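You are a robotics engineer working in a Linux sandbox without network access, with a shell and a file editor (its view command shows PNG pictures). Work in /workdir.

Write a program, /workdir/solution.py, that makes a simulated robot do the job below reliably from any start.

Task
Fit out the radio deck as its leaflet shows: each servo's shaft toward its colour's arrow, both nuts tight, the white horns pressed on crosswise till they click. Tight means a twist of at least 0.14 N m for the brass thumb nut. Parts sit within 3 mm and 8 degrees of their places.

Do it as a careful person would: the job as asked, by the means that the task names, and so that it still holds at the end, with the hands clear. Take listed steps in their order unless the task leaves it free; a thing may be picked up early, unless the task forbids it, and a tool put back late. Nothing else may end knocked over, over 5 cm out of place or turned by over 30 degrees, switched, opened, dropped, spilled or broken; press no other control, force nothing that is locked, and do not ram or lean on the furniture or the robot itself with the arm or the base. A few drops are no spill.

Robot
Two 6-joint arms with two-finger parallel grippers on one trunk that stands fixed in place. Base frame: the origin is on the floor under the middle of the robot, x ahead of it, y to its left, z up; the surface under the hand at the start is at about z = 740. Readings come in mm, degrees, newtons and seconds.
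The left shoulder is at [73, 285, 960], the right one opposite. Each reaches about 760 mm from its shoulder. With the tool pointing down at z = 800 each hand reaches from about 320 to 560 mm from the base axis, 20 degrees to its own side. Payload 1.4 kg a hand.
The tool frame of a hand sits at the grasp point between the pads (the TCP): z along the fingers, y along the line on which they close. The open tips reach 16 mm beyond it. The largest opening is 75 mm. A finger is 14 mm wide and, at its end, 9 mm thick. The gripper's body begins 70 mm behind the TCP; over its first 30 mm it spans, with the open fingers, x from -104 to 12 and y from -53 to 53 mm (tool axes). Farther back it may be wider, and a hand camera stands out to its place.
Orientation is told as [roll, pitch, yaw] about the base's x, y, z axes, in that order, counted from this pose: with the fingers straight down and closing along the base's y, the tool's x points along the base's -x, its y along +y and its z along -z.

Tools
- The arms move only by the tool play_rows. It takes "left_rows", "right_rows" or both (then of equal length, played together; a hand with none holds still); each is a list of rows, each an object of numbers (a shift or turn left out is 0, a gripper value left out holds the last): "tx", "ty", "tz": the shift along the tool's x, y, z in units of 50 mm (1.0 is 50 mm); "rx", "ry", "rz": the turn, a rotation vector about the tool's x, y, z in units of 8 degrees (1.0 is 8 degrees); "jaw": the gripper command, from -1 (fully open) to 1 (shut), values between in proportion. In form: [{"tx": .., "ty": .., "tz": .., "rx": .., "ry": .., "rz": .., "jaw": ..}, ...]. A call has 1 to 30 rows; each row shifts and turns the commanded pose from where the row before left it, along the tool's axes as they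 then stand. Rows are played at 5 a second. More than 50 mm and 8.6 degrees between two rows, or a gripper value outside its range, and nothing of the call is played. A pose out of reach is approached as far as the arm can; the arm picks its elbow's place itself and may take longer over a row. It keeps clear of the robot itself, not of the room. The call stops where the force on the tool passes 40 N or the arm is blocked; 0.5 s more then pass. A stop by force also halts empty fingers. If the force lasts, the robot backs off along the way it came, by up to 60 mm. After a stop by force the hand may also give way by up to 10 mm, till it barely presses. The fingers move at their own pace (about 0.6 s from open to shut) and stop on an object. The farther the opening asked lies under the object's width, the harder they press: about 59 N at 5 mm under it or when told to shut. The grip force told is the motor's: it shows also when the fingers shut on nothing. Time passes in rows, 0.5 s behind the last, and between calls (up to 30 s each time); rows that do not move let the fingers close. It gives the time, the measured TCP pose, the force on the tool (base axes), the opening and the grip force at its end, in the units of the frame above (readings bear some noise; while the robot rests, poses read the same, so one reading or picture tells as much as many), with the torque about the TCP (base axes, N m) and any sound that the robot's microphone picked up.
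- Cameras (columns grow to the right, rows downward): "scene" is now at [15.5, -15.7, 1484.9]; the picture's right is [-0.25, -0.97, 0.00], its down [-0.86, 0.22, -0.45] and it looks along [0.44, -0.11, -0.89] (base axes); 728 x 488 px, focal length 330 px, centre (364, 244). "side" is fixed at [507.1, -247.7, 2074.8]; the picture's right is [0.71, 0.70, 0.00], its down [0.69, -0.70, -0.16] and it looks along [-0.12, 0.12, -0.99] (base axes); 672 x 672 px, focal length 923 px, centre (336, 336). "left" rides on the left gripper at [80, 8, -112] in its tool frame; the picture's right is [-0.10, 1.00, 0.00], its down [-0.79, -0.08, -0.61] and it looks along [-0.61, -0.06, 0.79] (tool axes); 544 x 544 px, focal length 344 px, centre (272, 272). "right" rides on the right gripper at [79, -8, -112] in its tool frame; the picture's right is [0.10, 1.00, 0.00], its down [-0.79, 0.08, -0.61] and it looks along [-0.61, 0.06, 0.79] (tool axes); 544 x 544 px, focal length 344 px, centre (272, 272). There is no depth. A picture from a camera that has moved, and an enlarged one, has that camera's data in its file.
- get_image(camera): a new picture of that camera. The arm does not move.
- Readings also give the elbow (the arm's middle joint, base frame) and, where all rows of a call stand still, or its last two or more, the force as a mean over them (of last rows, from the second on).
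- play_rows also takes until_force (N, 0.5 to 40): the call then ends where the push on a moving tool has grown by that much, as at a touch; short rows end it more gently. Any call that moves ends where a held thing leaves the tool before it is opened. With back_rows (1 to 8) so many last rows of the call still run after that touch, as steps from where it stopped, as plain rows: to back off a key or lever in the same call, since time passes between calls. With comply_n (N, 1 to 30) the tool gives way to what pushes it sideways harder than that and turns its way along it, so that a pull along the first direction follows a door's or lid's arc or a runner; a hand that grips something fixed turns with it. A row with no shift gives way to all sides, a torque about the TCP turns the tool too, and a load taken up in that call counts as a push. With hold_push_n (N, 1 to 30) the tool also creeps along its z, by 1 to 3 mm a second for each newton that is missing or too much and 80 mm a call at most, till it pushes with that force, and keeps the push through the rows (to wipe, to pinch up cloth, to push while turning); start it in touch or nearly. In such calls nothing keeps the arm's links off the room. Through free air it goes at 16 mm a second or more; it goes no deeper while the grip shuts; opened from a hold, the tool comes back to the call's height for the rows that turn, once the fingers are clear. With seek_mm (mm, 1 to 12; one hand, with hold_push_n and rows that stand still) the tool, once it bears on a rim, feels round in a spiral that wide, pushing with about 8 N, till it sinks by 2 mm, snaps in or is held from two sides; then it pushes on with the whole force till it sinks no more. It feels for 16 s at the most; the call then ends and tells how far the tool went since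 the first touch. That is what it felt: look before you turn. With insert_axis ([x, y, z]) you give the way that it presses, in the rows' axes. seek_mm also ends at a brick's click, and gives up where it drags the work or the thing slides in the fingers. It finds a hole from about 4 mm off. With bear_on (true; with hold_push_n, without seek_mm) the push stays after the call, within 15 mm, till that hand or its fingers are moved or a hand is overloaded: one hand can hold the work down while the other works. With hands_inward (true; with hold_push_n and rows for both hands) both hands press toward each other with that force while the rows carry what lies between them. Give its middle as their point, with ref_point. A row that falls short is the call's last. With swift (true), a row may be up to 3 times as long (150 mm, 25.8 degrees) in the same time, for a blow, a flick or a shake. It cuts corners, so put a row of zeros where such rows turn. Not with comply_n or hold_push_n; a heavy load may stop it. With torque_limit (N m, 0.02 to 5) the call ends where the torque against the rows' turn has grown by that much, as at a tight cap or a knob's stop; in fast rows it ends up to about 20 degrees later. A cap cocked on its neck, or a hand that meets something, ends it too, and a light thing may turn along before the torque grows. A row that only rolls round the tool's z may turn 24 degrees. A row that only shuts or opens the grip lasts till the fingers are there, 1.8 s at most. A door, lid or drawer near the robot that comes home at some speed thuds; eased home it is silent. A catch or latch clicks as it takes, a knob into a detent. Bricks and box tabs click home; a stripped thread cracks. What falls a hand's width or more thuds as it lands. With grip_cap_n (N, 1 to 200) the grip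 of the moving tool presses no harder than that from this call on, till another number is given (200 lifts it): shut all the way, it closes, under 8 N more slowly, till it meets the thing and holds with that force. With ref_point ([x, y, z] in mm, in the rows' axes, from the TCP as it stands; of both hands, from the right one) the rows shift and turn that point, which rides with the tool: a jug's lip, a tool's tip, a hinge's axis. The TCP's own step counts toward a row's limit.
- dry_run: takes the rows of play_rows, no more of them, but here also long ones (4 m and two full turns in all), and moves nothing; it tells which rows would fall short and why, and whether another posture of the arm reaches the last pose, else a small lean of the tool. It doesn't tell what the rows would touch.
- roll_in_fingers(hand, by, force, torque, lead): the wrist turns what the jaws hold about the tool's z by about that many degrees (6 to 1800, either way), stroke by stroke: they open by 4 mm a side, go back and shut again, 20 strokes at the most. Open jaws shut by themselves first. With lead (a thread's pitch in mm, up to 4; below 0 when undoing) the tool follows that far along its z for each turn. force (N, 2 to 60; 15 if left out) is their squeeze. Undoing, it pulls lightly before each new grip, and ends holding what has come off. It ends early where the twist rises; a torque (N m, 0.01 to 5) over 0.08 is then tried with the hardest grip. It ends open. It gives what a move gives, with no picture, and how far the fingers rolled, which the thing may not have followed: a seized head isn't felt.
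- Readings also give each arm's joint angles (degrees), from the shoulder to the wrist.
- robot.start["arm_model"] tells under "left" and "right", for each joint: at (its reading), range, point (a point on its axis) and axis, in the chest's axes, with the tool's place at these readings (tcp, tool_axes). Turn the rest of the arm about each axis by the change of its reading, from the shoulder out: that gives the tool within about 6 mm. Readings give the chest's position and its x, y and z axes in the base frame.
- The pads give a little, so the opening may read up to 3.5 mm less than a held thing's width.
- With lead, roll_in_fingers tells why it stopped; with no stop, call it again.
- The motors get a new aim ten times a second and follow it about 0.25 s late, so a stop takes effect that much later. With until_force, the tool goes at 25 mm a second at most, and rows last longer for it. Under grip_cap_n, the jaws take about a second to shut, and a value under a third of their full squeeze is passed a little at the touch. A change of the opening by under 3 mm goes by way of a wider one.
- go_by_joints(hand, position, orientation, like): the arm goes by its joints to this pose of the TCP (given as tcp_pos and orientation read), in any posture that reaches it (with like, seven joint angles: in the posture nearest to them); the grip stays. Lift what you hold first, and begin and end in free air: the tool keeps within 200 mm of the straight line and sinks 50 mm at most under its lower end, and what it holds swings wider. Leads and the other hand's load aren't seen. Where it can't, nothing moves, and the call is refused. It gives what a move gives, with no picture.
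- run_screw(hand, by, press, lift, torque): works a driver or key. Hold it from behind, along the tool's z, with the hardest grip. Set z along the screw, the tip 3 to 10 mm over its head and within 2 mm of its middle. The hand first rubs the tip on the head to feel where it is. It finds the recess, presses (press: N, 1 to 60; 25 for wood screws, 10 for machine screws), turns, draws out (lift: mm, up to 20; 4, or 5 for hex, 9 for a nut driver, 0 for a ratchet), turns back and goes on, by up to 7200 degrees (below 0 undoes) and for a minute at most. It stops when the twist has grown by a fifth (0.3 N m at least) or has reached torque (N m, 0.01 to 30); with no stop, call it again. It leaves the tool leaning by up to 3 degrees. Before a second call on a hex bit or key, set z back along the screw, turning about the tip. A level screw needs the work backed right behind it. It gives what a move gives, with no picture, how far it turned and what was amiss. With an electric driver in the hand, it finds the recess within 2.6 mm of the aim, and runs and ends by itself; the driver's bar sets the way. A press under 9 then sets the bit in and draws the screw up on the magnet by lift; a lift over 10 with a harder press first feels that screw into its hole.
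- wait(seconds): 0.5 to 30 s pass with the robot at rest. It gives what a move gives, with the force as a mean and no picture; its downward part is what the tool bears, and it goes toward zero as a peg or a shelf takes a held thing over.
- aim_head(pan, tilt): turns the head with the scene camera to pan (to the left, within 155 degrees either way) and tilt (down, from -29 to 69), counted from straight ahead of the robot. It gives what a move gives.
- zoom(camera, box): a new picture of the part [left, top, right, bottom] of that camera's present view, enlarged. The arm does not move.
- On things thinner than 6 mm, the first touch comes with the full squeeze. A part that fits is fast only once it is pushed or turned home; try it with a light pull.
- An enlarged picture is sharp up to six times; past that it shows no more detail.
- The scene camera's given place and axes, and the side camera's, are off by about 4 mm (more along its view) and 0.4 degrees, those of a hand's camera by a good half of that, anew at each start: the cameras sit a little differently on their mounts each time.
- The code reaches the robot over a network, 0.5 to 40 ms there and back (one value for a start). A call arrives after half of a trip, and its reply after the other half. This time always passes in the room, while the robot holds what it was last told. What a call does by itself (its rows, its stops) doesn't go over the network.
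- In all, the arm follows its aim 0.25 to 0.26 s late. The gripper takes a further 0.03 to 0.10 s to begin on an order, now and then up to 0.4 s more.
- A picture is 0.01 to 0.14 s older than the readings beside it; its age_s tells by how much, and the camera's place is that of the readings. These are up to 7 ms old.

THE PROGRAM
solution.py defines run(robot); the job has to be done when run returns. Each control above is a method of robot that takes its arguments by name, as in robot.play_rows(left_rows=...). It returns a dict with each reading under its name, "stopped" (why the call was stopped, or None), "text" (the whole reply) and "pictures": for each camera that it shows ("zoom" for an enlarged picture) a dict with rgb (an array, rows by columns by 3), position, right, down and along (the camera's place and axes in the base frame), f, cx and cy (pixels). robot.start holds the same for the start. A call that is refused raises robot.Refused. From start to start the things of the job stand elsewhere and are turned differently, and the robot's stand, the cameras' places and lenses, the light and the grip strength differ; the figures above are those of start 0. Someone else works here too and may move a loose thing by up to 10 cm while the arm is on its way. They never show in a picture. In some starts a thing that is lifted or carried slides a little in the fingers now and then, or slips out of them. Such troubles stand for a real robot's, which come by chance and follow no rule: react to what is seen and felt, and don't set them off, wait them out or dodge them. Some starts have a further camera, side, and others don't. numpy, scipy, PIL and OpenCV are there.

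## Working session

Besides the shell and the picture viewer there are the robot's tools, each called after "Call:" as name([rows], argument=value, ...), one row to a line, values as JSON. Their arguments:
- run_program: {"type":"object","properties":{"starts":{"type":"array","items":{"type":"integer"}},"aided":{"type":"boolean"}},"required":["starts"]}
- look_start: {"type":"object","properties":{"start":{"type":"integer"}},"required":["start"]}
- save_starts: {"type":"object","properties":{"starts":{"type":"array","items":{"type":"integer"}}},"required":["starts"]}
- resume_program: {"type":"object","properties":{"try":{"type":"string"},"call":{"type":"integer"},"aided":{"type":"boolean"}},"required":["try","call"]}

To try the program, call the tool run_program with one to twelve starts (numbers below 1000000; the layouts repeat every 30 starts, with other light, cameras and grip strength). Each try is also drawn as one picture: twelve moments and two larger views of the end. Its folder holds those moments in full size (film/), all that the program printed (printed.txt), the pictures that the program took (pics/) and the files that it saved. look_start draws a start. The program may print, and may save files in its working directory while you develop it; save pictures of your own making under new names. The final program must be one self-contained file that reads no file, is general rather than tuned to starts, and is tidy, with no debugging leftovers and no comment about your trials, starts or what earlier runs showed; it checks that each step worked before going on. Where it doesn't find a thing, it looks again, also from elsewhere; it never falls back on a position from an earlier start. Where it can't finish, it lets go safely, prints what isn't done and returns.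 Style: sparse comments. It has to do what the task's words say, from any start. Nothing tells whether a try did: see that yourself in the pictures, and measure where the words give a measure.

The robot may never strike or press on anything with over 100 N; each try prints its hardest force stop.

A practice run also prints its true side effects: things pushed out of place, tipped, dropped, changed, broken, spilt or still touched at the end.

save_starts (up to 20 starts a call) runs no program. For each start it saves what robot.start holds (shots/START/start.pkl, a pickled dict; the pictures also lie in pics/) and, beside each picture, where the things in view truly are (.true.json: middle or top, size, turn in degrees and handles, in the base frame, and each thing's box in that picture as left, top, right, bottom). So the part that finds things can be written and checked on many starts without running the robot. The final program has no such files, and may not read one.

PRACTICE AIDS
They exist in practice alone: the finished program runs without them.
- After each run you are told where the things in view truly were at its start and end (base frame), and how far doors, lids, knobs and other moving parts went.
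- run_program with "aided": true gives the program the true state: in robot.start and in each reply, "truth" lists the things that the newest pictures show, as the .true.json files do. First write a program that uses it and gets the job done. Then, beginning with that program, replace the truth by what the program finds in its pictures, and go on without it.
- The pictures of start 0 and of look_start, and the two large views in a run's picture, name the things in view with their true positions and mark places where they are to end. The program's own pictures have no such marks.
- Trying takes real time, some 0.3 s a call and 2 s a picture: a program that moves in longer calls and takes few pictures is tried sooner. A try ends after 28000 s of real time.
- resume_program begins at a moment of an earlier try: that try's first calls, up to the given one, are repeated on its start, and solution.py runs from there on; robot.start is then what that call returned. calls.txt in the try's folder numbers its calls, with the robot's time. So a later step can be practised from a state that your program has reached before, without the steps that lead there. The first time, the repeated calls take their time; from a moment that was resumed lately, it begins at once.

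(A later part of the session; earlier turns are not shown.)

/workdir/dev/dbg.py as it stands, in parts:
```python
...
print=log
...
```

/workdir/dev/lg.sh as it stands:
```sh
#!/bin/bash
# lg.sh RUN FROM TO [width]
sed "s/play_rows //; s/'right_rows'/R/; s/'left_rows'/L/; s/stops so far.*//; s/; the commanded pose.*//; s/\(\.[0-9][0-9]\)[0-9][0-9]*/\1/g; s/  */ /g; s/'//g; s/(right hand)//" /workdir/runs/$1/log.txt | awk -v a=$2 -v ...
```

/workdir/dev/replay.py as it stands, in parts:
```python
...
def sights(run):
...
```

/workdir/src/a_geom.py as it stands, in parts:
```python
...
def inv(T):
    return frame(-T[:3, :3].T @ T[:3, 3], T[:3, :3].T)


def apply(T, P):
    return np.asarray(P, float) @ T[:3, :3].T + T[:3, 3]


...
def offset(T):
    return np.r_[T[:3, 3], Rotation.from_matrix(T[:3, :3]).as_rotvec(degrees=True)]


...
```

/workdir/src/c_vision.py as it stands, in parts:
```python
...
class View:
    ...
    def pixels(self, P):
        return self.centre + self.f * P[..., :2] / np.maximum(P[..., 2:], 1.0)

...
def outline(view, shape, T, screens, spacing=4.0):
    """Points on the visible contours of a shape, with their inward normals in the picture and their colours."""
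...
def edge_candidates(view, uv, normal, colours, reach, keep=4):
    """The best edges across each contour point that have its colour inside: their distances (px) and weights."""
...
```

View /tmp/m.png

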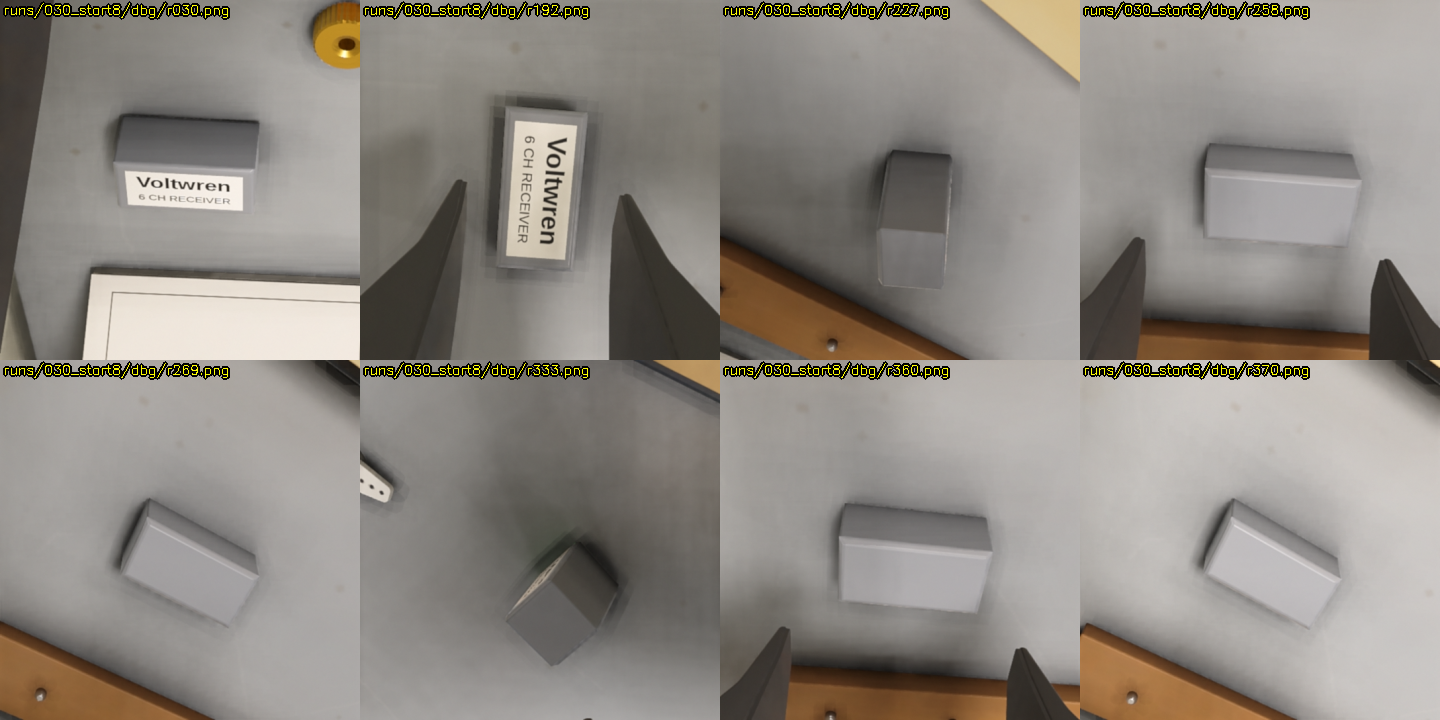

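```bash
cd /workdir; dev/lg.sh 030_start8 28 32 170 | head -40; cat src/b_models.py src/c_vision.py; sed -n 24,55p src/i_find.py
```

```text
28 sight yellow servo 0.89 [ 16.9 16.6 -0.6 -0.1 0.6 -97.2]
28 sight yellow servo 0.27 [ -0.5 -9.2 14.3 -52. 3.4 -0.9]
28 sight yellow servo 0.33 [-0.4 -6. -7.3 4.1 -3.8 0.1]
28 sight yellow servo 0.30 [-0.5 0.3 5.4 40.1 2.4 1.9]
28 sight yellow servo 0.21 [ 0.6 11.5 7.3 27.3 -3.4 -1.5]
28 sight yellow servo 0.31 [ 0.7 -1.2 7.5 -43.5 -0.3 -2. ]
28 sight yellow servo 0.26 [-0.1 5.2 4.8 19. 1. -2.8]
28 sight yellow servo 0.26 [ -0.9 1.6 2.7 -10. 1.1 -2.9]
28 sight yellow servo 0.35 [ 0.8 5. -7.9 -5.9 4.4 -0.4]
28 sight yellow servo 0.17 [ 30. 0.1 -0.4 -0.7 -31. -10.3]
28 sight yellow servo 0.28 [-1.4 -6.2 21.3 -1.6 21.4 11.7]
28 sight yellow servo 0.23 [-27.3 -4.4 16.8 0.8 21. 8. ]
28 sight yellow servo 0.21 [-10.7 2.9 -10.2 3.5 -15.1 -4.5]
28 sight yellow servo 0.27 [ 4.2 7.4 26.6 1.3 42.4 -12.1]
28 sight yellow servo 0.26 [11.6 -3.1 -6. 2. 5.4 1. ]
28 sight yellow servo 0.20 [-28.4 -0.2 -2.7 0. 25.6 -11.5]
28 sight yellow servo 0.20 [-6.2 3.3 13.8 2.8 12.8 0.6]
29 sight battery 1.00 [14.1 -0.2 -1.1 -0.7 -0.7 73.6]
30 sight receiver 0.71 [-6. -0.6 -1. 0.3 1.1 88.2]
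30 sight receiver 0.45 [ 5.6 1. 14.9 -1.6 3.4 5. ]
30 sight receiver 0.89 [-0.5 -2.1 0.5 6.5 -1.3 0. ]
30 sight receiver 0.39 [ 22.9 0.1 6.8 1.6 -48.2 4.3]
30 sight receiver 0.46 [ 3.8 0.7 -14.3 0.9 -5.4 3.4]
30 sight receiver 0.54 [-0.9 9.2 16.5 2.7 -0.3 -1.1]
30 sight receiver 0.33 [ -0.9 -13.2 8. 6. 4.3 0. ]
30 sight receiver 0.45 [-4.2 -8.1 -5.1 2.7 4.4 0.8]
30 sight receiver 0.37 [-0.7 13.8 -5. 1.4 0.4 1.4]
30 sight receiver 0.37 [ 5.7 10.6 0. -0.7 0.7 -2.9]
30 sight receiver 0.89 [-0.6 -3.2 3.1 4.1 -0.1 1.4]
30 sight receiver 0.37 [ -5.7 -10.6 0. 0.7 -0.7 -2.9]
30 sight receiver 0.88 [ 0.7 3.2 3.1 -4.1 0.2 1.5]
31 sight strap 0.40 [-13.7 -17.5 0.4 0. -0. -89.3]
32 sight strap 0.39 [ 32.4 -11.6 0.7 0.1 -0.1 -89.4]


SLOTS = {"green": (12.0, 1), "yellow": (-30.0, -1), "red": (-72.0, 1)}
BED_X, BED_Y, STUD_Y = 68.0, 19.0, 48.0
DECK_TOP, STUD_TOP = 44.0, 82.0


def deck_shape():
    top = DECK_TOP
    shape = [block(224, 130, 0, 8), block(210, 119.9, top - 4.1, top, colour="wood"),
             mark(rect(40, 17.9, BED_X, -BED_Y), top + 0.2, "blue"), mark(rect(40, 17.9, BED_X, BED_Y), top + 0.2, "grey")]
    for colour, (x, side) in SLOTS.items():
        shape.append(mark(rect(20.85, 40.8, x), top, "black"))
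        shape.append(mark([(x - 8.9, 30.1 * side), (x + 8.9, 30.1 * side), (x, 45.9 * side)], top + 0.2, colour))
    for side in (-1, 1):
        shape.append(prism(disc(2.5, BED_X, side * STUD_Y, 8), top, STUD_TOP))
        for end in (-1, 1):
            x, y = BED_X + 26.1 * end, side * BED_Y
            shape.append(block(2.8, 31, top, top + 5.7, x, y, "black"))
            shape += [block(12.5, 2.8, top, top + 5.7, x - 7.6 * end, y + dy, "black") for dy in (-14.1, 14.1)]
    return shape


def servo_shape(colour):
    shape = [loft((rect(20, 40), 5.7), (rect(20, 40), 35.2), (rect(18, 38), 36.2), colour=colour),
             block(20, 40, 0, 5.7, colour="black"),
             prism(disc(8.25, 0, 10), 36.2, 39.1, "black"),
             loft((disc(2.9, 0, 10, 12), 39.1), (disc(2.9, 0, 10, 12), 43.5), (disc(1.3, 0, 10, 12), 46)),
             mark(rect(17.1, 17.1, 0, -9.3), 36.3, "white"),
             mark(rect(10.2, 5.5, 0, -12.9), 36.4, "black")]
    for end in (-1, 1):
        shape.append(block(18, 7, 24.5, 27, 0, 23.5 * end, colour))
        shape += [mark(disc(2.5, x, 23.9 * end, 10), 27.3, "black") for x in (-5, 5)]
    return shape


def box_shape(colour):
    return [loft((rect(48, 24), 0.8), (rect(48, 24), 22.8), (rect(45.6, 21.6), 24), colour=colour),
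            mark(rect(40.1, 18.05), 24.1, "white")]


def strap_shape():
    return [prism(mirrored([(8, 55), (5, 58)]), 0, 6, "black"), block(15.4, 28, 6, 14, colour="black"),
            *[mark(disc(3.25, 0, y, 12), 6, "grey") for y in (-STUD_Y, STUD_Y)]]


def horn_shape():
    return [prism(mirrored([(0.6, 6.1), (16.4, 3.2), (17.6, 2.6), (18, 1.3)]), 5.9, 9.5, "white"),
            prism(disc(5.7), 0, 5.9, "white"), mark(disc(1.85, n=10), 9.5, "black"), mark(disc(3.2, n=12), -0.04, "black"),
            *[mark(disc(0.8, x * end, 0, 6), 9.5, "black") for x in (8.4, 12.04, 15.68) for end in (-1, 1)]]


def nut_shape():
    return [loft(*[(disc(r, n=24), z) for r, z in ((10, 0), (10.8, 0.8), (10.8, 9.3), (10.3, 10.1))], colour="yellow"),
            mark(disc(5.02, n=14), 10.1, "grey"), mark(disc(3.4, n=14), -0.04, "grey")]


def finger_shape(side):
    """In the tool's frame, with the pad at y = 0."""
    def piece(*layers, colour=None):
        return Solid([(x, y * side, z) for z, x0, x1, y0, y1 in layers for x in (x0, x1) for y in (y0, y1)], colour)
    return [piece((16, -6.2, 4.9, 0.55, 2.5), (15, -6.9, 5.6, 0.15, 2.9), (-60, -71.4, 5, 2.5, 16.8), colour="black"),
            piece((-9, -25, 6, 3, 7), (-52, -60, 6, 4, 26))]


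DECK = deck_shape()
HOLDER = [block(4, 4, 12, 17), block(36, 170, 0, 12, colour="wood")]
FINGERS = {side: finger_shape(side) for side in (-1, 1)}
PALM = [block(108, 130, -200, -53, -46)]


# ---------------------------------------------------------------- pictures

COLOURS = ["grey", "black", "white", "red", "green", "blue", "yellow", "wood"]
# In the shade a white part is no lighter than the table, but still warmer.
ALSO = np.array([COLOURS.index("wood" if colour == "white" else colour) for colour in COLOURS])


def shades(smooth):
    """How much there is of each of COLOURS, in steps that make a clear edge; the first is always nil."""
    L = np.log(smooth ** 2 / 255 + 8)
    r, g, b = np.moveaxis(L, -1, 0)
    return np.stack([0 * r, -L.max(-1) / 0.25, L.min(-1) / 0.05, (r - g) / 0.3, (g - r) / 0.25, (b - r) / 0.3,
                     (g - b) / 0.3, (r - b) / 0.1], -1)


class View:
    """One picture; pose is the camera's place in the room, screens are (shape, pose in the camera) in front."""

    def __init__(self, picture, pose=None, screens=()):
        self.rgb = picture["rgb"]
        self.f, self.centre = picture["f"], np.array([picture["cx"], picture["cy"]]) - 0.5
        self.size = np.array(self.rgb.shape[1::-1])
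        axes = np.c_[picture["right"], picture["down"], picture["along"]]
        self.told = frame(picture["position"], Rotation.from_matrix(axes).as_matrix())
        self.pose = self.told if pose is None else pose
        self.screens = list(screens)
        self.smooth = cv2.GaussianBlur(np.sqrt(self.rgb.astype(np.float32) * 255), (0, 0), 0.7)

    def pixels(self, P):
        return self.centre + self.f * P[..., :2] / np.maximum(P[..., 2:], 1.0)

    def rays(self, uv):
        uv = np.asarray(uv, float)
        return np.concatenate([(uv - self.centre) / self.f, np.ones(uv.shape[:-1] + (1,))], -1)

    def ground(self, uv, z):
        d = self.rays(uv) @ self.pose[:3, :3].T
        return self.pose[:3, 3] + d * (z - self.pose[2, 3]) / np.minimum(d[..., 2:], -0.05)

    def inside(self, uv, border=2):
        return ((uv >= border) & (uv < self.size - 1 - border)).all(-1)


def hidden(P, shape, T, margin):
    """Which of the camera-frame points P lie behind the shape at pose T."""
    eye, rays = inv(T)[:3, 3], P @ T[:3, :3]
    out = np.zeros(len(P), bool)
    for solid in shape:
        if not solid.mark and len(P):
            near, far = solid.span(eye, rays, margin)
            out |= (near < far) & (near < 0.999) & (far > 0)
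    return out


def outline(view, shape, T, screens, spacing=4.0):
    """Points on the visible contours of a shape, with their inward normals in the picture and their colours."""
    eye = inv(T)[:3, 3]
    A, B, owner = [], [], []
    for k, solid in enumerate(shape):
        if solid.colour:
            a, b, n1, n2 = solid.edges.transpose(1, 0, 2)
            rim = (((eye - a) * n1).sum(1) > 0) != (((eye - a) * n2).sum(1) > 0)
            A.append(a[rim]), B.append(b[rim]), owner.append(np.full(rim.sum(), k))
    A, B, owner = map(np.concatenate, (A, B, owner))
    depth = np.maximum(np.minimum(apply(T, A)[:, 2], apply(T, B)[:, 2]), 80)
    length = norm(np.cross(B - A, A - eye)) / norm(A - eye) * view.f / depth
    count = np.where(length > 1.0, np.ceil(length / spacing), 0).astype(int)
    i = np.repeat(np.arange(len(A)), count)
    t = (np.arange(len(i)) - np.repeat(np.cumsum(count) - count, count) + 0.5) / count[i]
    P, along, owner = A[i] + t[:, None] * (B - A)[i], (B - A)[i], owner[i]
    colours = np.array([COLOURS.index(solid.colour or "grey") for solid in shape])[owner]
    inward = np.cross(along, P - eye)
    inward *= (np.sign((inward * (np.array([solid.middle for solid in shape])[owner] - P)).sum(1)) / norm(inward))[:, None]
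    Q = apply(T, P)
    keep = view.inside(view.pixels(Q), 3) & (Q[:, 2] > 30)
    keep[keep] = ~hidden(Q[keep], shape, T, -0.15)
    for other, pose in screens:
        keep[keep] = ~hidden(Q[keep], other, pose, 0.7)
    for k, solid in enumerate(shape):
        twins = keep & (colours == COLOURS.index(solid.colour or "grey")) & (owner != k)
        if solid.colour and not solid.mark and twins.any():
            twins &= ~np.array([other.mark for other in shape])[owner]
            near, far = solid.span(eye, P[twins] - 0.3 * inward[twins] - eye)
            keep[twins] = near > far
    normal = (inward[keep] @ T[:3, :3].T)[:, :2]
    return P[keep], normal / norm(normal)[:, None], colours[keep]


def edge_candidates(view, uv, normal, colours, reach, keep=4):
    """The best edges across each contour point that have its colour inside: their distances (px) and weights."""
    s = np.arange(-reach - 3, reach + 4, dtype=np.float32)
    line = uv[:, None] + s[:, None] * normal[:, None]
    profile = 0
    for k in (-1.2, 0, 1.2):
        at = (line + k * (normal[:, ::-1] * (1, -1))[:, None]).astype(np.float32)
        profile = profile + cv2.remap(view.smooth, at[..., 0], at[..., 1], cv2.INTER_LINEAR,
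                                      borderMode=cv2.BORDER_REPLICATE) / 3
    g = norm(profile[:, 3:-1] - profile[:, 1:-3])
    left, mid, right = g[:, :-2], g[:, 1:-1], g[:, 2:]
    shade = shades(profile)[np.arange(len(uv)), :, np.stack([colours, ALSO[colours]])]
    fits = np.clip((shade[..., 5:-1] - shade[..., 1:-5]).max(0) + (colours == 0)[:, None], 0, 1)
    where = s[3:-3] + 0.5 * (left - right) / np.minimum(left - 2 * mid + right, -1e-3)
    weight = np.where((mid >= left) & (mid > right) & (mid > 4), fits * mid ** 2 / (mid ** 2 + 15.0 ** 2), 0)
    best = np.argsort(-weight, axis=1)[:, :keep]
    return np.take_along_axis(where, best, 1), np.take_along_axis(weight, best, 1)


def fit_edges(view, shape, T0, sigma, reach, screens=(), start=None, axes=np.eye(3)):
    """Refines a pose in the camera's frame. sigma: how far it may lie from T0, along and about the given axes.

    Gives the pose, the share of its contour that was found, and what the picture tells of it (6 x 6)."""
    basis = np.kron(np.eye(2), axes)
    prior = basis @ np.diag(1 / np.asarray(sigma, float) ** 2) @ basis.T
    T = T0 if start is None else start
    screens = view.screens + list(screens)
    scale = view.f / np.clip(T[2, 3], 120, 2000)
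    grain = np.hypot(0.5, 0.12 * scale)
    reach = max(5 * grain, reach * scale)
    while True:
        P, normal, colours = outline(view, shape, T, screens)
        if len(P) < 8:
            return T, 0.0, np.zeros((6, 6))
        uv0 = view.pixels(apply(T, P))
        where, weight = edge_candidates(view, uv0, normal, colours, int(np.ceil(reach)))
        final = reach <= 5 * grain
        for width in np.geomspace(reach * 0.6, 1.4 * grain if final else reach * 0.25, 5):
            Q = apply(T, P)
            uv = view.pixels(Q)
            d = where - ((uv - uv0) * normal).sum(1)[:, None]
            like = weight * np.exp(-0.5 * (d / width) ** 2)
            like /= like.sum(1, keepdims=True) + 0.15
            w = like.sum(1)
            r = (like * d).sum(1) / (w + 1e-9)
            g = np.c_[normal * view.f, -((uv - view.centre) * normal).sum(1)] / Q[:, 2:] @ T[:3, :3]
            J = np.c_[g, np.radians(np.cross(P, g))]
            w = w * min(1.0, 30 / len(P)) / max(grain, 0.4 * width) ** 2
            H = J.T @ (J * w[:, None])
            T = T @ step(np.linalg.solve(H + prior, J.T @ (w * r) - prior @ offset(inv(T0) @ T)))
        if final:
            return T, float(((np.abs(d) < 2.5 * grain) & (weight > 0.08)).any(1).mean()), H
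        reach = max(5 * grain, reach * 0.45)


def search(view, shape, T0, shift, spin, axes=np.eye(3), keep=3):
    """Likely poses in the camera's frame: slid along the first two axes, turned about the third through the first solid."""
    radius = max(norm(solid.points).max() for solid in shape)
    cell = max(0.8, radius / 60, shift / 25, T0[2, 3] / view.f)
    k = min(1.0, T0[2, 3] / view.f / cell)
    small = cv2.GaussianBlur(cv2.resize(view.smooth, None, fx=k, fy=k, interpolation=cv2.INTER_AREA), (0, 0), 0.9)
    gy, gx = np.gradient(small, axis=(0, 1))
    tensor = np.stack([gx * gx, 2 * gx * gy, gy * gy]).sum(-1)
    slopes = np.gradient(shades(small), axis=(1, 0))
    slides = 1.3 * cell * np.arange(-int(shift / cell / 1.3), int(shift / cell / 1.3) + 1)
    slides = np.stack(np.meshgrid(slides, slides), -1).reshape(-1, 2) @ axes[:, :2].T
    turns = int(spin * radius / cell / 130 + 0.5)
    tried = []
    for angle in np.linspace(-spin, spin, 2 * turns + 1) if turns else [0]:
        T = T0 @ frame(shape[0].middle, turn(axes[:, 2], angle)) @ frame(-shape[0].middle)
        P, normal, colours = outline(view, shape, T, [], 2.5 * max(1.0, len(shape) / 6) / k)
        Q = apply(T, P) + (slides @ T0[:3, :3].T)[:, None]
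        uv = view.pixels(Q)
        u, v = np.moveaxis(np.clip((uv + 0.5) * k, 0, np.array(small.shape[1::-1]) - 1).astype(int), -1, 0)
        xx, xy, yy = tensor[:, v, u]
        nx, ny = normal.T
        across = xx * nx * nx + xy * nx * ny + yy * ny * ny
        fits = np.clip(6 * np.maximum(*(slopes[0][v, u, c] * nx + slopes[1][v, u, c] * ny for c in (colours, ALSO[colours])))
                       + (colours == 0), 0, 1)
        score = (view.inside(uv) * fits * across ** 2 / ((xx + yy + 3.0 ** 2) * (xx + yy + 1e-6))).sum(1) / (len(P) + 5)
        tried += [(score[i], shifted(T, T0[:3, :3] @ slides[i])) for i in np.argsort(-score)[:12]]
    best = []
    for score, T in sorted(tried, key=lambda way: -way[0]):
        apart = [offset(inv(other) @ T) for _, other in best]
        if all(norm(d[:3]) + np.radians(norm(d[3:])) * radius / 2 > 4 * cell for d in apart):
            best.append((score, T))
        if len(best) == keep or score < 0.75 * best[0][0]:
            break
    return [T for _, T in best]
def moved(shape, T):
    return [Solid(apply(T, solid.points), solid.colour, solid.mark) for solid in shape]


def covered(view, screens, margin):
    """The pixels behind these shapes, or within margin (px) of them."""
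    mask = np.zeros(view.rgb.shape[:2], np.uint8)
    for shape, T in screens:
        for solid in shape:
            P = apply(T, solid.points)
            if P[:, 2].max() > 20:
                P = apply(T, wire(solid, 20))
                cv2.fillConvexPoly(mask, cv2.convexHull(view.pixels(P[P[:, 2] > 15]).astype(np.int32)), 1)
    return cv2.dilate(mask, np.ones((2 * margin + 1,) * 2)) > 0


def colour_masks(view, table=None):
    """How much each pixel has of which colour, judged against the grey table; table: where that is."""
    L = np.log(view.smooth ** 2 / 255 + 8)
    light = L.mean(-1)
    if table is None:
        table = np.ptp(L, axis=-1) <= np.median(np.ptp(L, axis=-1))
    grey = np.median(L[table], axis=0)
    r, g, b = np.moveaxis(L - grey, -1, 0)
    warm, sunny = r - g, g - b
    pale = np.hypot(warm, sunny) < 0.25
    plain = np.where(table & pale & (light > grey.mean() - 0.5), light, grey.mean())
    above_usual = light - cv2.medianBlur((plain * 40).astype(np.uint8), 51) / 40
    narrow = cv2.morphologyEx(np.maximum(light, light - above_usual), cv2.MORPH_TOPHAT, np.ones((27, 27)))
    return {"red": (warm > 0.5) & (np.abs(sunny) < 0.5 * warm), "green": (warm < -0.35) & (sunny > 0),
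            "blue": (sunny < -0.35) & (warm < 0.1), "yellow": (sunny > 0.55) & (np.abs(warm) < 0.5 * sunny),
            "brown": (sunny > 0.2) & (warm > 0.5 * sunny), "black": pale & (above_usual < -0.55),
```

```bash
cd /workdir; cat dev/replay.py dev/t31.py dev/ev.sh dev/lg.sh; cat dev/dv.py
```

```text
from dv import *
SHAPES={'deck':DECK,'holder':HOLDER,'palm':PALM,'f-1':FINGERS[-1],'f1':FINGERS[1],**{k.name:k.shape for k in KINDS}}
def sights(run):
    f=open(f'/workdir/runs/{run}/sights.pkl','rb')
    while True:
        try: call,pose,fl,c,scr,name,guess,sigma,reach,scr2,a,k,T,found=pickle.load(f)
        except EOFError: return
        rgb=cv2.imread(f'/workdir/runs/{run}/dbg/r{call:03d}.png')[:,:,::-1]
        v=View(dict(rgb=rgb,f=fl,cx=c[0]+.5,cy=c[1]+.5,right=pose[:3,0],down=pose[:3,1],along=pose[:3,2],position=pose[:3,3]),pose,[(SHAPES[n],P) for n,P in scr])
        yield dict(call=call,view=v,name=name,shape=SHAPES.get(name),guess=guess,sigma=sigma,reach=reach,screens=[(SHAPES.get(n,DECK[1:2]),P) for n,P in scr2],a=a,k=k,T=T,found=found)
from replay import *
import sys
for run in sys.argv[1:]:
    n=0; better=worse=0
    for s in sights(run):
        if s['name'] not in ('horn','nut'): continue
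        if s['found']<0.4 and s['k'].get('spin') is not None and len(s['a'])==0: continue
        n+=1
        if n%3 and s['found']>0.8: continue
        T,f,_=sight(s['view'],s['shape'],s['guess'],s['sigma'],s['reach'],s['screens'],*s['a'],**s['k'])
        d=offset(inv(s['T'])@T)
        if s['name']=='nut': d[5]=0
        if abs(f-s['found'])>0.1 or (f>0.7 and norm(d[:3])>0.7): print(run,s['call'],s['name'],'%.2f -> %.2f'%(s['found'],f),d)
    print(run,n)
#!/bin/bash
# ev.sh RUN FROM [N]: plans and troubles
grep "== \|TROUBLE" /workdir/runs/$1/log.txt | sed 's/np.float64//; s/\(\.[0-9]\)[0-9][0-9]*/\1/g; s/  */ /g' | awk -v a=$2 '$1>=a' | cut -c1-170 | head -${3:-40}
#!/bin/bash
# lg.sh RUN FROM TO [width]
sed "s/play_rows //; s/'right_rows'/R/; s/'left_rows'/L/; s/stops so far.*//; s/; the commanded pose.*//; s/\(\.[0-9][0-9]\)[0-9][0-9]*/\1/g; s/  */ /g; s/'//g; s/(right hand)//" /workdir/runs/$1/log.txt | awk -v a=$2 -v b=$3 '$1>=a && $1<=b' | cut -c1-${4:-220}
import sys,glob,pickle,json,os,time
sys.path.insert(0,'/workdir'); sys.path.insert(0,'/workdir/dev')
exec(''.join(open(f).read() for f in sorted(glob.glob('/workdir/src/[a-y]_*.py'))))
from mont import mont
from util import load
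np.set_printoptions(precision=2,suppress=True,linewidth=170)
def draw(view,items,im=None,scale=1):
    if im is None: im=cv2.resize(view.rgb[:,:,::-1].copy(),None,fx=scale,fy=scale,interpolation=cv2.INTER_CUBIC)
    for it in items:
        shape,T=it[:2]; col=it[2] if len(it)>2 else (255,0,255)
        P,n,t=outline(view,shape,T,[s for s in view.screens if s[0] is not shape],spacing=3)
        for u,v in (view.pixels(apply(T,P))+0.5)*scale: cv2.circle(im,(int(u),int(v)),0 if scale<2 else 1,col,-1)
    return im
def rpose(r,h): return frame(r[h+'_tcp_pos'],Rotation.from_euler('xyz',r[h+'_orientation'],degrees=True).as_matrix()@DOWN)
def hand_screens(M,w): return [(FINGERS[s],inv(M)@flat(0,s*w/2)) for s in (-1,1)]+[(PALM,inv(M))]
```

```bash
cd /workdir/dev; cat > t34.py <<'E'
from replay import *
ims=[]
for s in sights('030_start8'):
    if s['call']==30 and s['found']>0.7:
        v=s['view']; T=inv(v.pose)@s['T']
        P,n,c=outline(v,s['shape'],T,v.screens+s['screens'])
        uv=v.pixels(apply(T,P)); where,w=edge_candidates(v,uv,n,c,6)
        scale=v.f/T[2,3]; grain=np.hypot(.5,.12*scale)
        ok=((abs(where)<2.5*grain)&(w>0.08)).any(1)
        im=cv2.resize(v.rgb[:,:,::-1].copy(),None,fx=1.5,fy=1.5)
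        for (u,vv),o in zip(uv*1.5,ok): cv2.circle(im,(int(u),int(vv)),1,(0,255,0) if o else (0,0,255),-1)
        ims.append(im[150:600,150:700]); print(s['found'],offset(s['T']),scale,grain)
cv2.imwrite('/tmp/m.png',np.hstack(ims[:2]))
E
python t34.py
```

```text
0.7128378378378378 [ 525.56 -361.72  739.      0.31    1.06   88.24] 4.197587063510427 0.7097353133688652
0.8914285714285715 [ 516.19 -361.65  749.93   74.61   73.04   65.16] 4.3403297193817245 0.7219929735464569
0.8908045977011494 [ 528.37 -361.79  760.86 -126.74 -123.69    4.58] 4.3376575722877755 0.7217616880160146
0.8806818181818182 [ 528.37 -361.8   760.87  123.4  -126.77   -4.28] 4.337694349377965 0.7217648707634693
```

View /tmp/m.png

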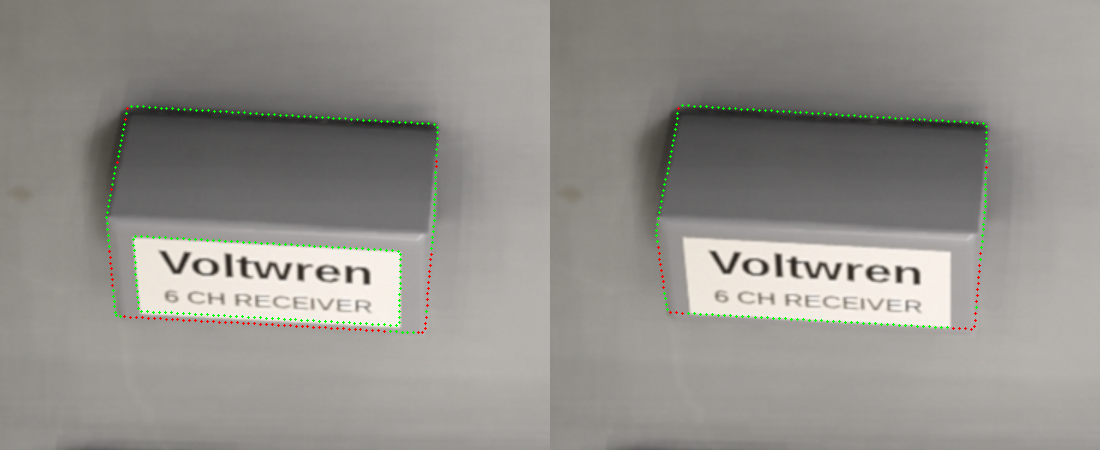

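```bash
cd /workdir; dev/ev.sh 030_start5 0 34; echo; dev/ev.sh 030_start17 0 200 | tail -32 | head -22
```

```text
53 == room [649.4 -93.7 740. 0. 0. 0. ] [ 414.8 -168.7 740. -0. -0. -96.7] [-0.1 0.3 0.1 -1.1 -1.7 -2. -0.2 -0.2 0.2 0.3]
53 == plan green servo 6.2 ('right', 40, 25, (54.0)) [ 541.2 -41.7 740. -0. -0. -170.1]
53 == by relay 2.6
53 == relay green servo right 20 0 False [ 541.2 -41.7 740. -0. -0. -170.1] [352.8 24.7 740. 0. 0. 0. ]
82 == plan green servo 0.1 ('right', 20, 0, (34.0)) [353.5 25.8 740. 0. 0. 0.1]
110 == plan yellow servo 1.8 ('right', 20, 15, (34.0)) [450.9 21.7 740. 0. 0. 155.3]
140 == plan red servo inf [] [607.8 51.2 740. -0. 0. 90.9]
140 == by relay 8.7
140 == relay red servo right 20 50 True [607.8 51.2 740. -0. 0. 90.9] [412.8 24.7 740. 0. 0. 60. ]
165 == plan red servo 0.2 ('right', 20, 0, (34.0)) [416.4 26.7 740. 0. 0. 60. ]
192 == plan receiver 5.8 ('right', 48, 30, (62.0)) [ 567.4 -367.4 740. -0. -0. 70.2]
192 == by relay 6.2
217 == plan battery 0.8 ('right', 48, -5, (62.0)) [ 496.2 -337.1 740. 0. -0. -30.5]
243 == plan strap 2.9 ('right', 16, 20, (30.0)) [ 571.9 -189.2 740. -0. 0. -30.1]
270 == plan nut 0.1 ('right', 21.4, -5, (35.4)) [ 362.7 -382.7 740. 0. 0. 0.1]
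300 == strokes right 31 180.0
380 == plan nut 10.6 ('right', 21.4, -35, (35.4)) [ 516.6 -405. 740. 0. 0. -7.8]
380 == by relay 14.8
421 == strokes right 32 180.0
570 == strokes right 31 180.0
638 == strokes right 32 180.0
657 == plan horn 4.7 ('right', 12.2, 0, (26.2)) [ 543.5 -150.5 740. -0. 0. -60. ]
689 == plan horn 10.1 ('left', 36, 40, (50.0)) [529. 49. 740. 0. 0. 40.9]
689 == by relay 9.9
716 TROUBLE the fingers do not get down beside the horn
718 == plan horn 10.8 ('right', 12.2, 35, (26.2)) [ 644.2 -311.6 740. 0. -0. -33.4]
718 == by relay 10.2
817 TROUBLE the horn does not click
819 == plan horn 0.7 ('right', 36, 5, (50.0)) [ 407.2 -136.2 798.1 0.3 -0.2 83.2]
822 TROUBLE the horn is not where it was
838 == plan horn inf [] [525.1 44.5 740. 0. -0. 41.5]
838 == by relay 5.2
838 == relay horn right 36 -5 True [ 419.8 -122.1 799.9 -22. -0.3 -72.2] [ 538.5 -227. 744.1 -9.5 -10. -32.7]
847 TROUBLE the fingers did not close on the horn

862 TROUBLE the fingers did not close on the horn
864 == plan horn inf [] [ 521.3 -583.2 740. 0. -0. 78.8]
864 == by relay 38.0
864 == relay horn right 10.5 50 False [ 521.3 -583.2 740. 0. -0. 78.8] [ 417.9 -142.3 740. 0. 0. 120. ]
867 TROUBLE the horn is not where it was
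876 == plan horn inf [] [ 496. -577.4 749.5 170.3 -58.2 -0. ]
876 == by relay inf
876 TROUBLE the horn cannot be reached
878 == plan horn inf [] [ 496. -577.4 749.5 170.3 -58.2 -0. ]
878 == by relay inf
878 TROUBLE the horn cannot be reached
880 == plan horn inf [] [ 496. -577.4 749.5 170.3 -58.2 -0. ]
880 == by relay inf
880 TROUBLE the horn cannot be reached
882 == plan horn inf [] [ 496. -577.4 749.5 170.3 -58.2 -0. ]
882 == by relay inf
882 TROUBLE the horn cannot be reached
884 == plan horn inf [] [ 496. -577.4 749.5 170.3 -58.2 -0. ]
884 == by relay inf
884 TROUBLE the horn cannot be reached
886 == plan horn inf [] [ 496. -577.4 749.5 170.3 -58.2 -0. ]
886 == by relay inf
```

```bash
cd /workdir; dev/lg.sh 030_start5 718 850 200 | grep -v "sight deck\|sight f" | awk '{ if ($2=="sight" && $1>822) next; print}' | head -130
```

```text
718 {L: 6} [541.0, 55.6, 873.1] [5.8, -40.6, -54.3] F [0.4, -0.3, -1.1] T [0.01, -0.05, 0.0] w 57.8 0.0 
718 == plan horn 10.84 (right, 12.2, 35, np.float64(26.2)) [ 644.2 -311.6 740. 0. -0. -33.4]
718 == by relay 10.25
719 {L: 24} [235.8, 389.1, 1241.6] [2.8, -62.8, 17.8] F [-0.2, 1.1, -0.9] T [0.03, 0.02, -0.07] w 57.8 0.0 
720 {L: 1} [235.8, 389.1, 1241.6] [2.9, -62.8, 17.8] F [0.1, 0.4, -0.1] T [0.02, 0.0, 0.02] w 57.8 0.0 
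721 go_by_joints {hand: left, position: [222.46, 372.27, 1261.45], orientation: [4.96, -64.16, 17.26], like: [-36.8, -34.3, 0.0, 80.3, 72.1, 76.0, -8.8]} [223.4, 373.1, 1260.1] [5.1, -64.2, 17.1] F [-
722 {R: 22} [636.4, -309.5, 789.7] [-0.7, -35.1, -35.0] F [-0.8, 0.0, -0.4] T [0.03, 0.05, 0.0] w 25.7 0.1 
723 {R: 1} [636.3, -309.9, 789.4] [-0.6, -35.1, -35.0] F [0.6, 0.3, 0.7] T [0.01, 0.02, 0.06] w 25.7 0.1 
724 sight horn 0.99 [-1.1 0.3 2.9 -0.4 0.4 -0.9]
725 {R: 2} [636.0, -311.2, 779.3] [-0.7, -35.2, -36.0] F [1.0, 0.1, -0.2] T [0.06, 0.03, 0.05] w 25.7 0.0 
726 sight horn 0.99 [-0.6 -0.3 0.2 -0.4 0.5 -0. ]
727 {R: 3} [634.4, -311.6, 766.1] [-0.7, -34.8, -36.3] F [4.0, 0.8, -0.2] T [0.01, 0.05, 0.01] w 25.7 0.0 
728 {R: 1} [634.3, -311.5, 762.8] [-0.9, -34.7, -36.3] F [-1.1, -0.5, 0.8] T [-0.02, 0.03, 0.02] w 25.7 0.0 
729 {R: 1} [634.1, -311.4, 761.0] [-1.0, -34.6, -36.2] F [-1.3, -0.4, 0.6] T [-0.02, 0.01, 0.02] w 25.7 0.1 
729 at [ 0. -1.1 0.2 0.3 0.5 0. ]
730 {R: 1, grip_cap_n: 200} [636.2, -311.3, 760.8] [-0.3, -35.3, -36.4] F [0.9, 0.4, 0.3] T [0.0, 0.03, 0.03] w 11.0 58.8 
731 {R: 3} [633.5, -311.5, 773.8] [-0.9, -34.7, -36.1] F [-0.3, 1.4, -0.6] T [0.01, -0.03, 0.02] w 11.0 58.9 
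732 {R: 1} [633.4, -311.5, 773.6] [-1.0, -34.7, -36.1] F [0.3, 0.2, -0.7] T [0.02, -0.01, 0.01] w 11.0 58.5 
733 sight horn 0.93 [-2.2 -0.2 0.7 -0.2 0.3 0.2]
733 held 11.0 [-2.2 -0.2 0.7 -0.2 0.3 0.2]
734 {R: 26} [405.1, -149.6, 832.6] [1.7, -32.9, 79.5] F [-0.2, -0.6, 0.4] T [-0.03, 0.01, 0.0] w 11.0 58.6 
735 {R: 1} [405.1, -149.6, 832.6] [1.7, -32.9, 79.5] F [0.7, 0.7, -0.2] T [-0.01, 0.01, 0.0] w 11.0 58.8 
736 sight horn 0.86 [-0.6 0. 0.1 -0. 0. 0. ]
736 miss [-5.5 -3.3 7.3 -0.1 0.7 -0.6]
737 {R: 1} [403.3, -144.3, 823.0] [1.9, -34.0, 80.1] F [-0.7, -0.4, 1.0] T [0.02, 0.0, -0.01] w 11.0 58.9 
738 {R: 1} [402.3, -143.3, 823.0] [2.0, -34.0, 80.2] F [1.3, -0.5, 1.1] T [-0.03, 0.04, -0.03] w 11.0 59.2 
739 {R: 1} [402.2, -144.1, 822.7] [1.9, -33.6, 80.1] F [-3.0, 0.3, -0.6] T [-0.02, -0.04, -0.01] w 11.0 58.9 
740 sight horn 0.78 [-0.5 -0. 0.3 0. 0.1 -0. ]
740 miss [ 0.6 0.9 -2.3 -0. 0.2 0.3]
740 enter [ 0.6 0.9 8.7 -0. 0.2 0.3] [-1.1 3.1 1.7]
741 {R: 1} [401.7, -143.7, 823.0] [2.1, -33.5, 80.1] F [-0.8, -1.0, -0.2] T [0.0, 0.02, -0.04] w 11.0 59.4 
741 enter [0.9 1.5 9. 0.2 0.3 0.4] [-0.2 2.4 1.4]
742 {R: 1} [402.3, -143.1, 823.3] [1.8, -33.7, 79.9] F [-1.7, 0.2, 0.4] T [0.01, 0.01, -0.03] w 11.0 59.1 
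742 enter [ 1.6 0.9 9.3 -0.1 0.1 0.1] [-0.1 1.2 1.1]
743 {R: 1} [402.1, -143.3, 823.3] [1.9, -33.7, 79.8] F [-0.1, 0.2, -0.7] T [-0.01, -0.04, 0.01] w 11.0 58.6 
743 enter [1.4 1.1 9.3 0. 0.1 0.1] [0.4 0.6 1.1]
744 {R: 1} [402.7, -143.9, 823.2] [1.9, -33.7, 79.7] F [-2.1, 0.3, 0.1] T [0.01, 0.0, -0.02] w 11.0 58.5 
744 enter [ 0.9 0.4 9.2 0. 0.1 -0. ] [0.3 0.5 1.2]
745 {R: 1} [402.9, -144.4, 823.3] [1.9, -33.7, 79.7] F [-1.4, 0.1, -0.3] T [0.01, -0.04, -0.06] w 11.0 59.3 
745 enter [ 0.4 0.2 9.3 0. 0.1 -0.1] [0.2 0.6 1.1]
746 {R: 1} [403.9, -144.0, 823.2] [1.6, -33.8, 79.9] F [-3.4, 0.0, 0.6] T [-0.02, -0.02, -0.03] w 11.0 58.6 
746 enter [ 0.9 -0.8 9.2 -0.3 -0. -0. ] [-0.7 -0. -2.6]
747 {R: 1} [403.0, -144.5, 822.4] [1.7, -33.7, 79.9] F [0.7, 0.8, 0.4] T [-0.02, 0.03, -0.03] w 11.0 59.0 
747 enter [ 0.3 0. 8.4 -0.2 0.1 0. ] [-0.2 0.1 -1.8]
748 {R: 1} [403.2, -144.6, 821.9] [1.7, -33.7, 79.9] F [1.6, 0.9, 0.5] T [-0.02, 0.04, -0.02] w 11.0 58.8 
748 enter [ 0.2 -0.2 7.9 -0.2 0.1 0. ] [-0.4 0.1 -2.5]
749 {R: 1} [403.2, -144.6, 821.7] [2.0, -34.0, 79.7] F [-0.3, -0.1, 1.6] T [-0.02, 0.02, -0.03] w 11.0 58.9 
749 enter [ 0.3 -0.1 7.7 0.1 -0.2 0. ] [-0.5 0. -3.5]
750 {R: 1} [403.3, -144.7, 821.6] [2.0, -34.1, 79.7] F [-0.4, 0.7, 2.0] T [-0.04, 0.02, 0.03] w 11.0 58.8 
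750 enter [ 0.2 -0.3 7.7 0.1 -0.3 0. ] [-0.7 0. -4.6]
751 {R: 1} [403.3, -144.3, 821.4] [2.0, -34.1, 79.7] F [-0.6, -0.5, 2.8] T [-0.07, 0.04, 0.02] w 11.0 58.7 
751 enter [ 0.6 -0.2 7.5 0.1 -0.3 0. ] [-0.9 -0.4 -5.6]
752 {R: 1} [403.4, -143.5, 821.1] [1.9, -34.2, 79.9] F [-1.2, -1.2, 3.5] T [-0.02, 0.1, 0.0] w 11.0 59.0 
752 enter [ 1.5 -0.2 7.2 -0. -0.4 0.2] [-1.1 -1.4 -6.5]
753 {R: 1} [403.7, -143.9, 821.1] [1.8, -34.2, 79.8] F [-1.1, -0.6, 3.0] T [-0.06, 0.04, 0.0] w 11.0 58.5 
753 enter [ 1.1 -0.6 7.2 -0.1 -0.4 0. ] [-1.6 -1.6 -7.7]
754 {R: 1} [403.9, -144.0, 820.9] [1.8, -34.2, 79.8] F [-1.8, -0.3, 4.3] T [-0.03, 0.04, -0.03] w 11.0 58.9 
754 enter [ 1. -0.8 7. -0.1 -0.4 -0. ] [-2.1 -2. -8.7]
755 {R: 1} [404.1, -143.1, 821.1] [1.7, -34.2, 80.0] F [-1.4, -0.5, 4.6] T [-0.05, 0.02, 0.03] w 11.0 58.9 
755 enter [ 1.9 -0.9 7.2 -0.2 -0.4 0.1] [ -2.8 -3.2 -10.1]
756 {R: 5} [402.4, -145.3, 825.9] [2.7, -33.7, 79.4] F [0.7, -0.1, -1.3] T [-0.04, 0.01, -0.02] w 11.0 59.3 
756 enter [-0.5 0.7 11.9 0.7 0. 0.1] [0.6 0.5 2.1]
757 {R: 1} [405.4, -144.2, 825.1] [1.6, -34.0, 80.1] F [2.7, 0.9, -0.8] T [0.01, 0.06, 0.01] w 11.0 58.8 
757 enter [ 1. -2.4 11.2 -0.3 -0.2 0.2] [-2.1 -0.3 -1.9]
758 {R: 1} [402.5, -143.9, 822.3] [1.8, -34.0, 80.1] F [2.3, 0.0, 0.4] T [-0.04, 0.02, 0.04] w 11.0 58.9 
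758 enter [ 0.9 0.6 8.3 -0.1 -0.2 0.3] [-0.4 -0.9 -0.3]
759 {R: 1} [402.7, -144.7, 821.7] [1.7, -33.9, 79.8] F [1.6, 0.2, 0.2] T [-0.02, 0.02, 0.03] w 11.0 58.9 
759 enter [ 0.1 0.3 7.7 -0.2 -0.1 -0.1] [-0.3 -0.5 0.3]
760 {R: 1} [402.3, -144.1, 821.1] [1.7, -33.9, 79.9] F [-3.1, -1.3, 2.1] T [0.04, -0.05, 0.07] w 11.0 58.5 
760 enter [ 0.6 0.8 7.1 -0.2 -0.1 0. ] [ 0.2 -1.1 -2.1]
761 {R: 1} [403.2, -145.1, 821.4] [1.6, -33.9, 79.8] F [0.0, -0.1, 0.2] T [-0.03, 0.03, -0.02] w 11.0 58.8 
761 enter [-0.3 -0.3 7.4 -0.3 -0.1 -0.1] [-0.3 -0.4 -3.6]
762 {R: 1} [403.3, -145.1, 821.2] [1.6, -33.9, 79.8] F [-1.4, -0.7, 1.9] T [0.0, 0.03, 0.0] w 11.0 59.3 
762 enter [-0.2 -0.4 7.2 -0.3 -0.1 -0.1] [-0.5 -0.3 -4.6]
763 {R: 1} [403.7, -144.6, 821.1] [2.3, -33.9, 79.4] F [-3.6, -0.6, 2.8] T [-0.05, 0.02, 0.0] w 11.0 58.6 
763 enter [ 0.3 -0.6 7.1 0.3 -0.2 -0.1] [-1.1 -0.6 -5.7]
764 {R: 1} [404.0, -145.2, 821.2] [2.2, -34.0, 79.4] F [-0.9, -0.2, 3.5] T [-0.04, 0.05, -0.05] w 11.0 59.0 
764 enter [-0.2 -1. 7.2 0.2 -0.3 -0.2] [-1.7 -0.1 -7. ]
765 {R: 1} [403.9, -143.9, 821.2] [1.9, -34.1, 79.7] F [-0.2, -1.1, 4.9] T [0.02, 0.04, -0.01] w 11.0 58.3 
765 enter [ 1.1 -0.8 7.3 -0. -0.3 -0. ] [-2.1 -1.1 -8.2]
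766 {R: 1} [404.2, -143.5, 821.2] [1.6, -34.2, 79.8] F [0.7, -2.0, 4.9] T [-0.02, 0.04, 0.01] w 11.0 59.1 
766 enter [ 1.5 -1.1 7.3 -0.3 -0.4 -0.1] [-2.8 -2. -9.4]
767 {R: 5} [400.7, -145.3, 824.4] [2.8, -33.7, 79.1] F [-0.4, 0.1, -0.2] T [0.03, 0.0, -0.03] w 11.0 58.8 
768 sight horn 0.80 [-0.5 -0. 0.2 0. 0.2 -0. ]
768 miss [-1.8 2.4 -0.5 0.8 0.2 -0.1]
769 {R: 1} [405.2, -143.3, 826.9] [1.5, -34.2, 80.0] F [-3.0, -0.9, -0.5] T [0.05, -0.01, 0.02] w 11.0 58.5 
770 {R: 1} [405.4, -143.8, 826.7] [1.4, -34.1, 80.0] F [0.7, 0.2, -0.5] T [0.03, 0.02, 0.0] w 11.0 58.7 
771 {R: 1} [404.2, -144.5, 825.4] [1.4, -34.1, 79.9] F [3.6, 0.7, -1.0] T [0.04, 0.0, -0.03] w 11.0 58.8 
772 sight horn 0.85 [-0.5 -0. 0.2 -0. 0.1 0. ]
772 miss [-0.8 -1.4 0.7 -0.4 -0.1 -0.1]
773 {R: 1} [402.0, -144.1, 825.5] [2.0, -33.8, 80.0] F [0.8, 0.4, 0.0] T [0.03, 0.01, 0.05] w 11.0 58.6 
774 {R: 1} [401.9, -144.0, 825.3] [2.1, -33.8, 79.9] F [-0.7, 0.0, 0.0] T [-0.02, 0.01, -0.03] w 11.0 59.1 
775 {R: 1} [403.2, -144.1, 824.3] [1.6, -34.1, 79.8] F [0.4, -0.6, -1.4] T [-0.02, 0.04, 0.0] w 11.0 59.1 
776 sight horn 0.82 [-0.3 -0. 0.1 -0. 0.1 0. ]
776 miss [-1.1 -0.6 -0.1 -0.3 0.1 -0.2]
776 enter [-0.5 -0.4 10.9 -0.3 0.1 -0.2] [-0.4 2.1 0.3]
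777 {R: 1} [402.3, -144.0, 821.9] [1.6, -34.1, 79.8] F [-2.9, 0.1, 0.3] T [0.07, -0.02, -0.02] w 11.0 59.0 
777 enter [-0.5 0.5 8.4 -0.3 0.1 -0.2] [ 0.4 2.2 -0.3]
778 {R: 1} [401.9, -143.4, 821.2] [1.8, -34.1, 79.7] F [-0.8, -0.3, 1.4] T [-0.02, 0.02, 0.04] w 11.0 58.6 
778 enter [ 0.1 1. 7.7 -0.1 0.1 -0.1] [ 1.1 1.9 -2. ]
779 {R: 1} [402.3, -143.7, 821.1] [1.7, -34.2, 79.9] F [-0.4, -0.5, 1.8] T [-0.06, 0.04, -0.04] w 11.0 58.9 
779 enter [-0.2 0.5 7.7 -0.2 -0. 0. ] [ 1.2 2.1 -3.1]
780 {R: 1} [402.4, -142.9, 821.0] [2.0, -34.1, 79.5] F [-1.4, -0.8, 2.5] T [-0.06, 0.03, -0.02] w 11.0 58.5 
780 enter [ 0.6 0.6 7.5 0.1 0. -0.2] [ 1.4 1.4 -4.2]
781 {R: 1} [403.7, -143.3, 821.4] [1.7, -34.4, 79.8] F [-0.5, -1.4, 1.6] T [0.0, 0.09, -0.03] w 11.0 59.4 
781 enter [ 0.5 -0.8 8. -0.2 -0.2 -0.1] [ 0.3 1.4 -5.8]
782 {R: 1} [403.5, -142.8, 821.3] [1.7, -34.3, 79.9] F [-0.2, -1.2, 1.2] T [-0.06, 0.03, -0.02] w 11.0 59.0 
782 enter [ 0.9 -0.5 7.9 -0.2 -0.1 0. ] [ 0.1 0.8 -5.7]
783 {R: 1} [403.5, -142.8, 821.3] [1.7, -34.3, 79.9] F [-1.2, -0.7, 2.5] T [-0.01, 0.04, -0.02] w 11.0 59.0 
783 enter [ 0.9 -0.5 7.9 -0.2 -0.1 0. ] [-0.2 0.4 -5.7]
784 {R: 1} [403.9, -142.6, 821.4] [2.3, -34.1, 79.7] F [-1.6, 0.1, 2.5] T [-0.06, 0.04, -0.05] w 11.0 59.1 
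784 enter [ 1.1 -0.8 7.9 0.3 0. 0.1] [-0.9 -0.1 -5.8]
785 {R: 1} [404.4, -143.1, 821.3] [2.2, -34.2, 79.8] F [-1.7, 0.6, 2.5] T [-0.04, 0.06, -0.02] w 11.0 59.2 
785 enter [ 0.7 -1.4 7.8 0.2 -0.1 0.2] [-1.9 -0.1 -5.7]
786 {R: 1} [404.4, -142.8, 821.2] [2.0, -34.2, 79.9] F [0.0, 0.1, 3.3] T [-0.05, 0.05, -0.01] w 11.0 58.9 
786 enter [ 1. -1.4 7.7 0. -0.1 0.2] [-2.6 -0.6 -5.6]
787 {R: 1} [404.7, -142.7, 821.1] [1.7, -34.4, 80.1] F [-0.5, -0.4, 5.3] T [-0.04, 0.03, 0.01] w 11.0 58.8 
787 enter [ 1.2 -1.7 7.7 -0.2 -0.2 0.2] [-3.7 -1.1 -6.7]
788 {R: 1} [403.9, -142.8, 817.6] [1.2, -34.7, 80.4] F [0.4, 0.9, 1.5] T [-0.01, 0.03, -0.02] w 11.0 58.8 
788 enter [ 1. -1. 4.2 -0.7 -0.5 0.2] [-3.8 -1.4 -4.4]
789 {R: 2} [404.5, -141.3, 816.2] [1.1, -35.1, 80.6] F [1.2, -0.1, 2.4] T [-0.02, 0.06, -0.02] w 11.0 58.9 
790 {R: 1} [404.7, -141.5, 815.9] [1.1, -35.2, 80.6] F [-1.7, -0.7, 3.2] T [-0.01, 0.04, 0.0] w 11.0 59.4 
790 press [ 1.8 -1.8 2.6 -0.8 -1. 0.4] 6.02 3.2
791 {R: 1} [405.4, -140.4, 815.8] [1.0, -35.3, 80.6] F [-1.4, -1.4, 4.6] T [-0.09, 0.05, 0.01] w 11.0 59.0 
791 press [ 3. -2.4 2.5 -0.8 -1.1 0.3] 8.42 4.6
792 {R: 1} [406.1, -141.2, 815.5] [1.0, -35.5, 80.5] F [-1.7, -0.1, 5.1] T [-0.02, 0.1, 0.0] w 11.0 59.0 
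792 press [ 2.4 -3.2 2.2 -0.9 -1.3 0.2] 10.62 5.1
793 {R: 1} [405.9, -139.5, 815.4] [0.9, -35.6, 80.7] F [-4.0, -1.5, 7.7] T [-0.06, 0.02, 0.04] w 11.0 59.0 
793 press [ 4.1 -2.8 2.1 -0.9 -1.4 0.4] 13.02 7.7
794 {R: 1} [406.5, -139.4, 815.2] [0.9, -35.7, 80.6] F [-2.8, -1.6, 7.8] T [-0.06, 0.06, 0.0] w 11.0 58.7 
```

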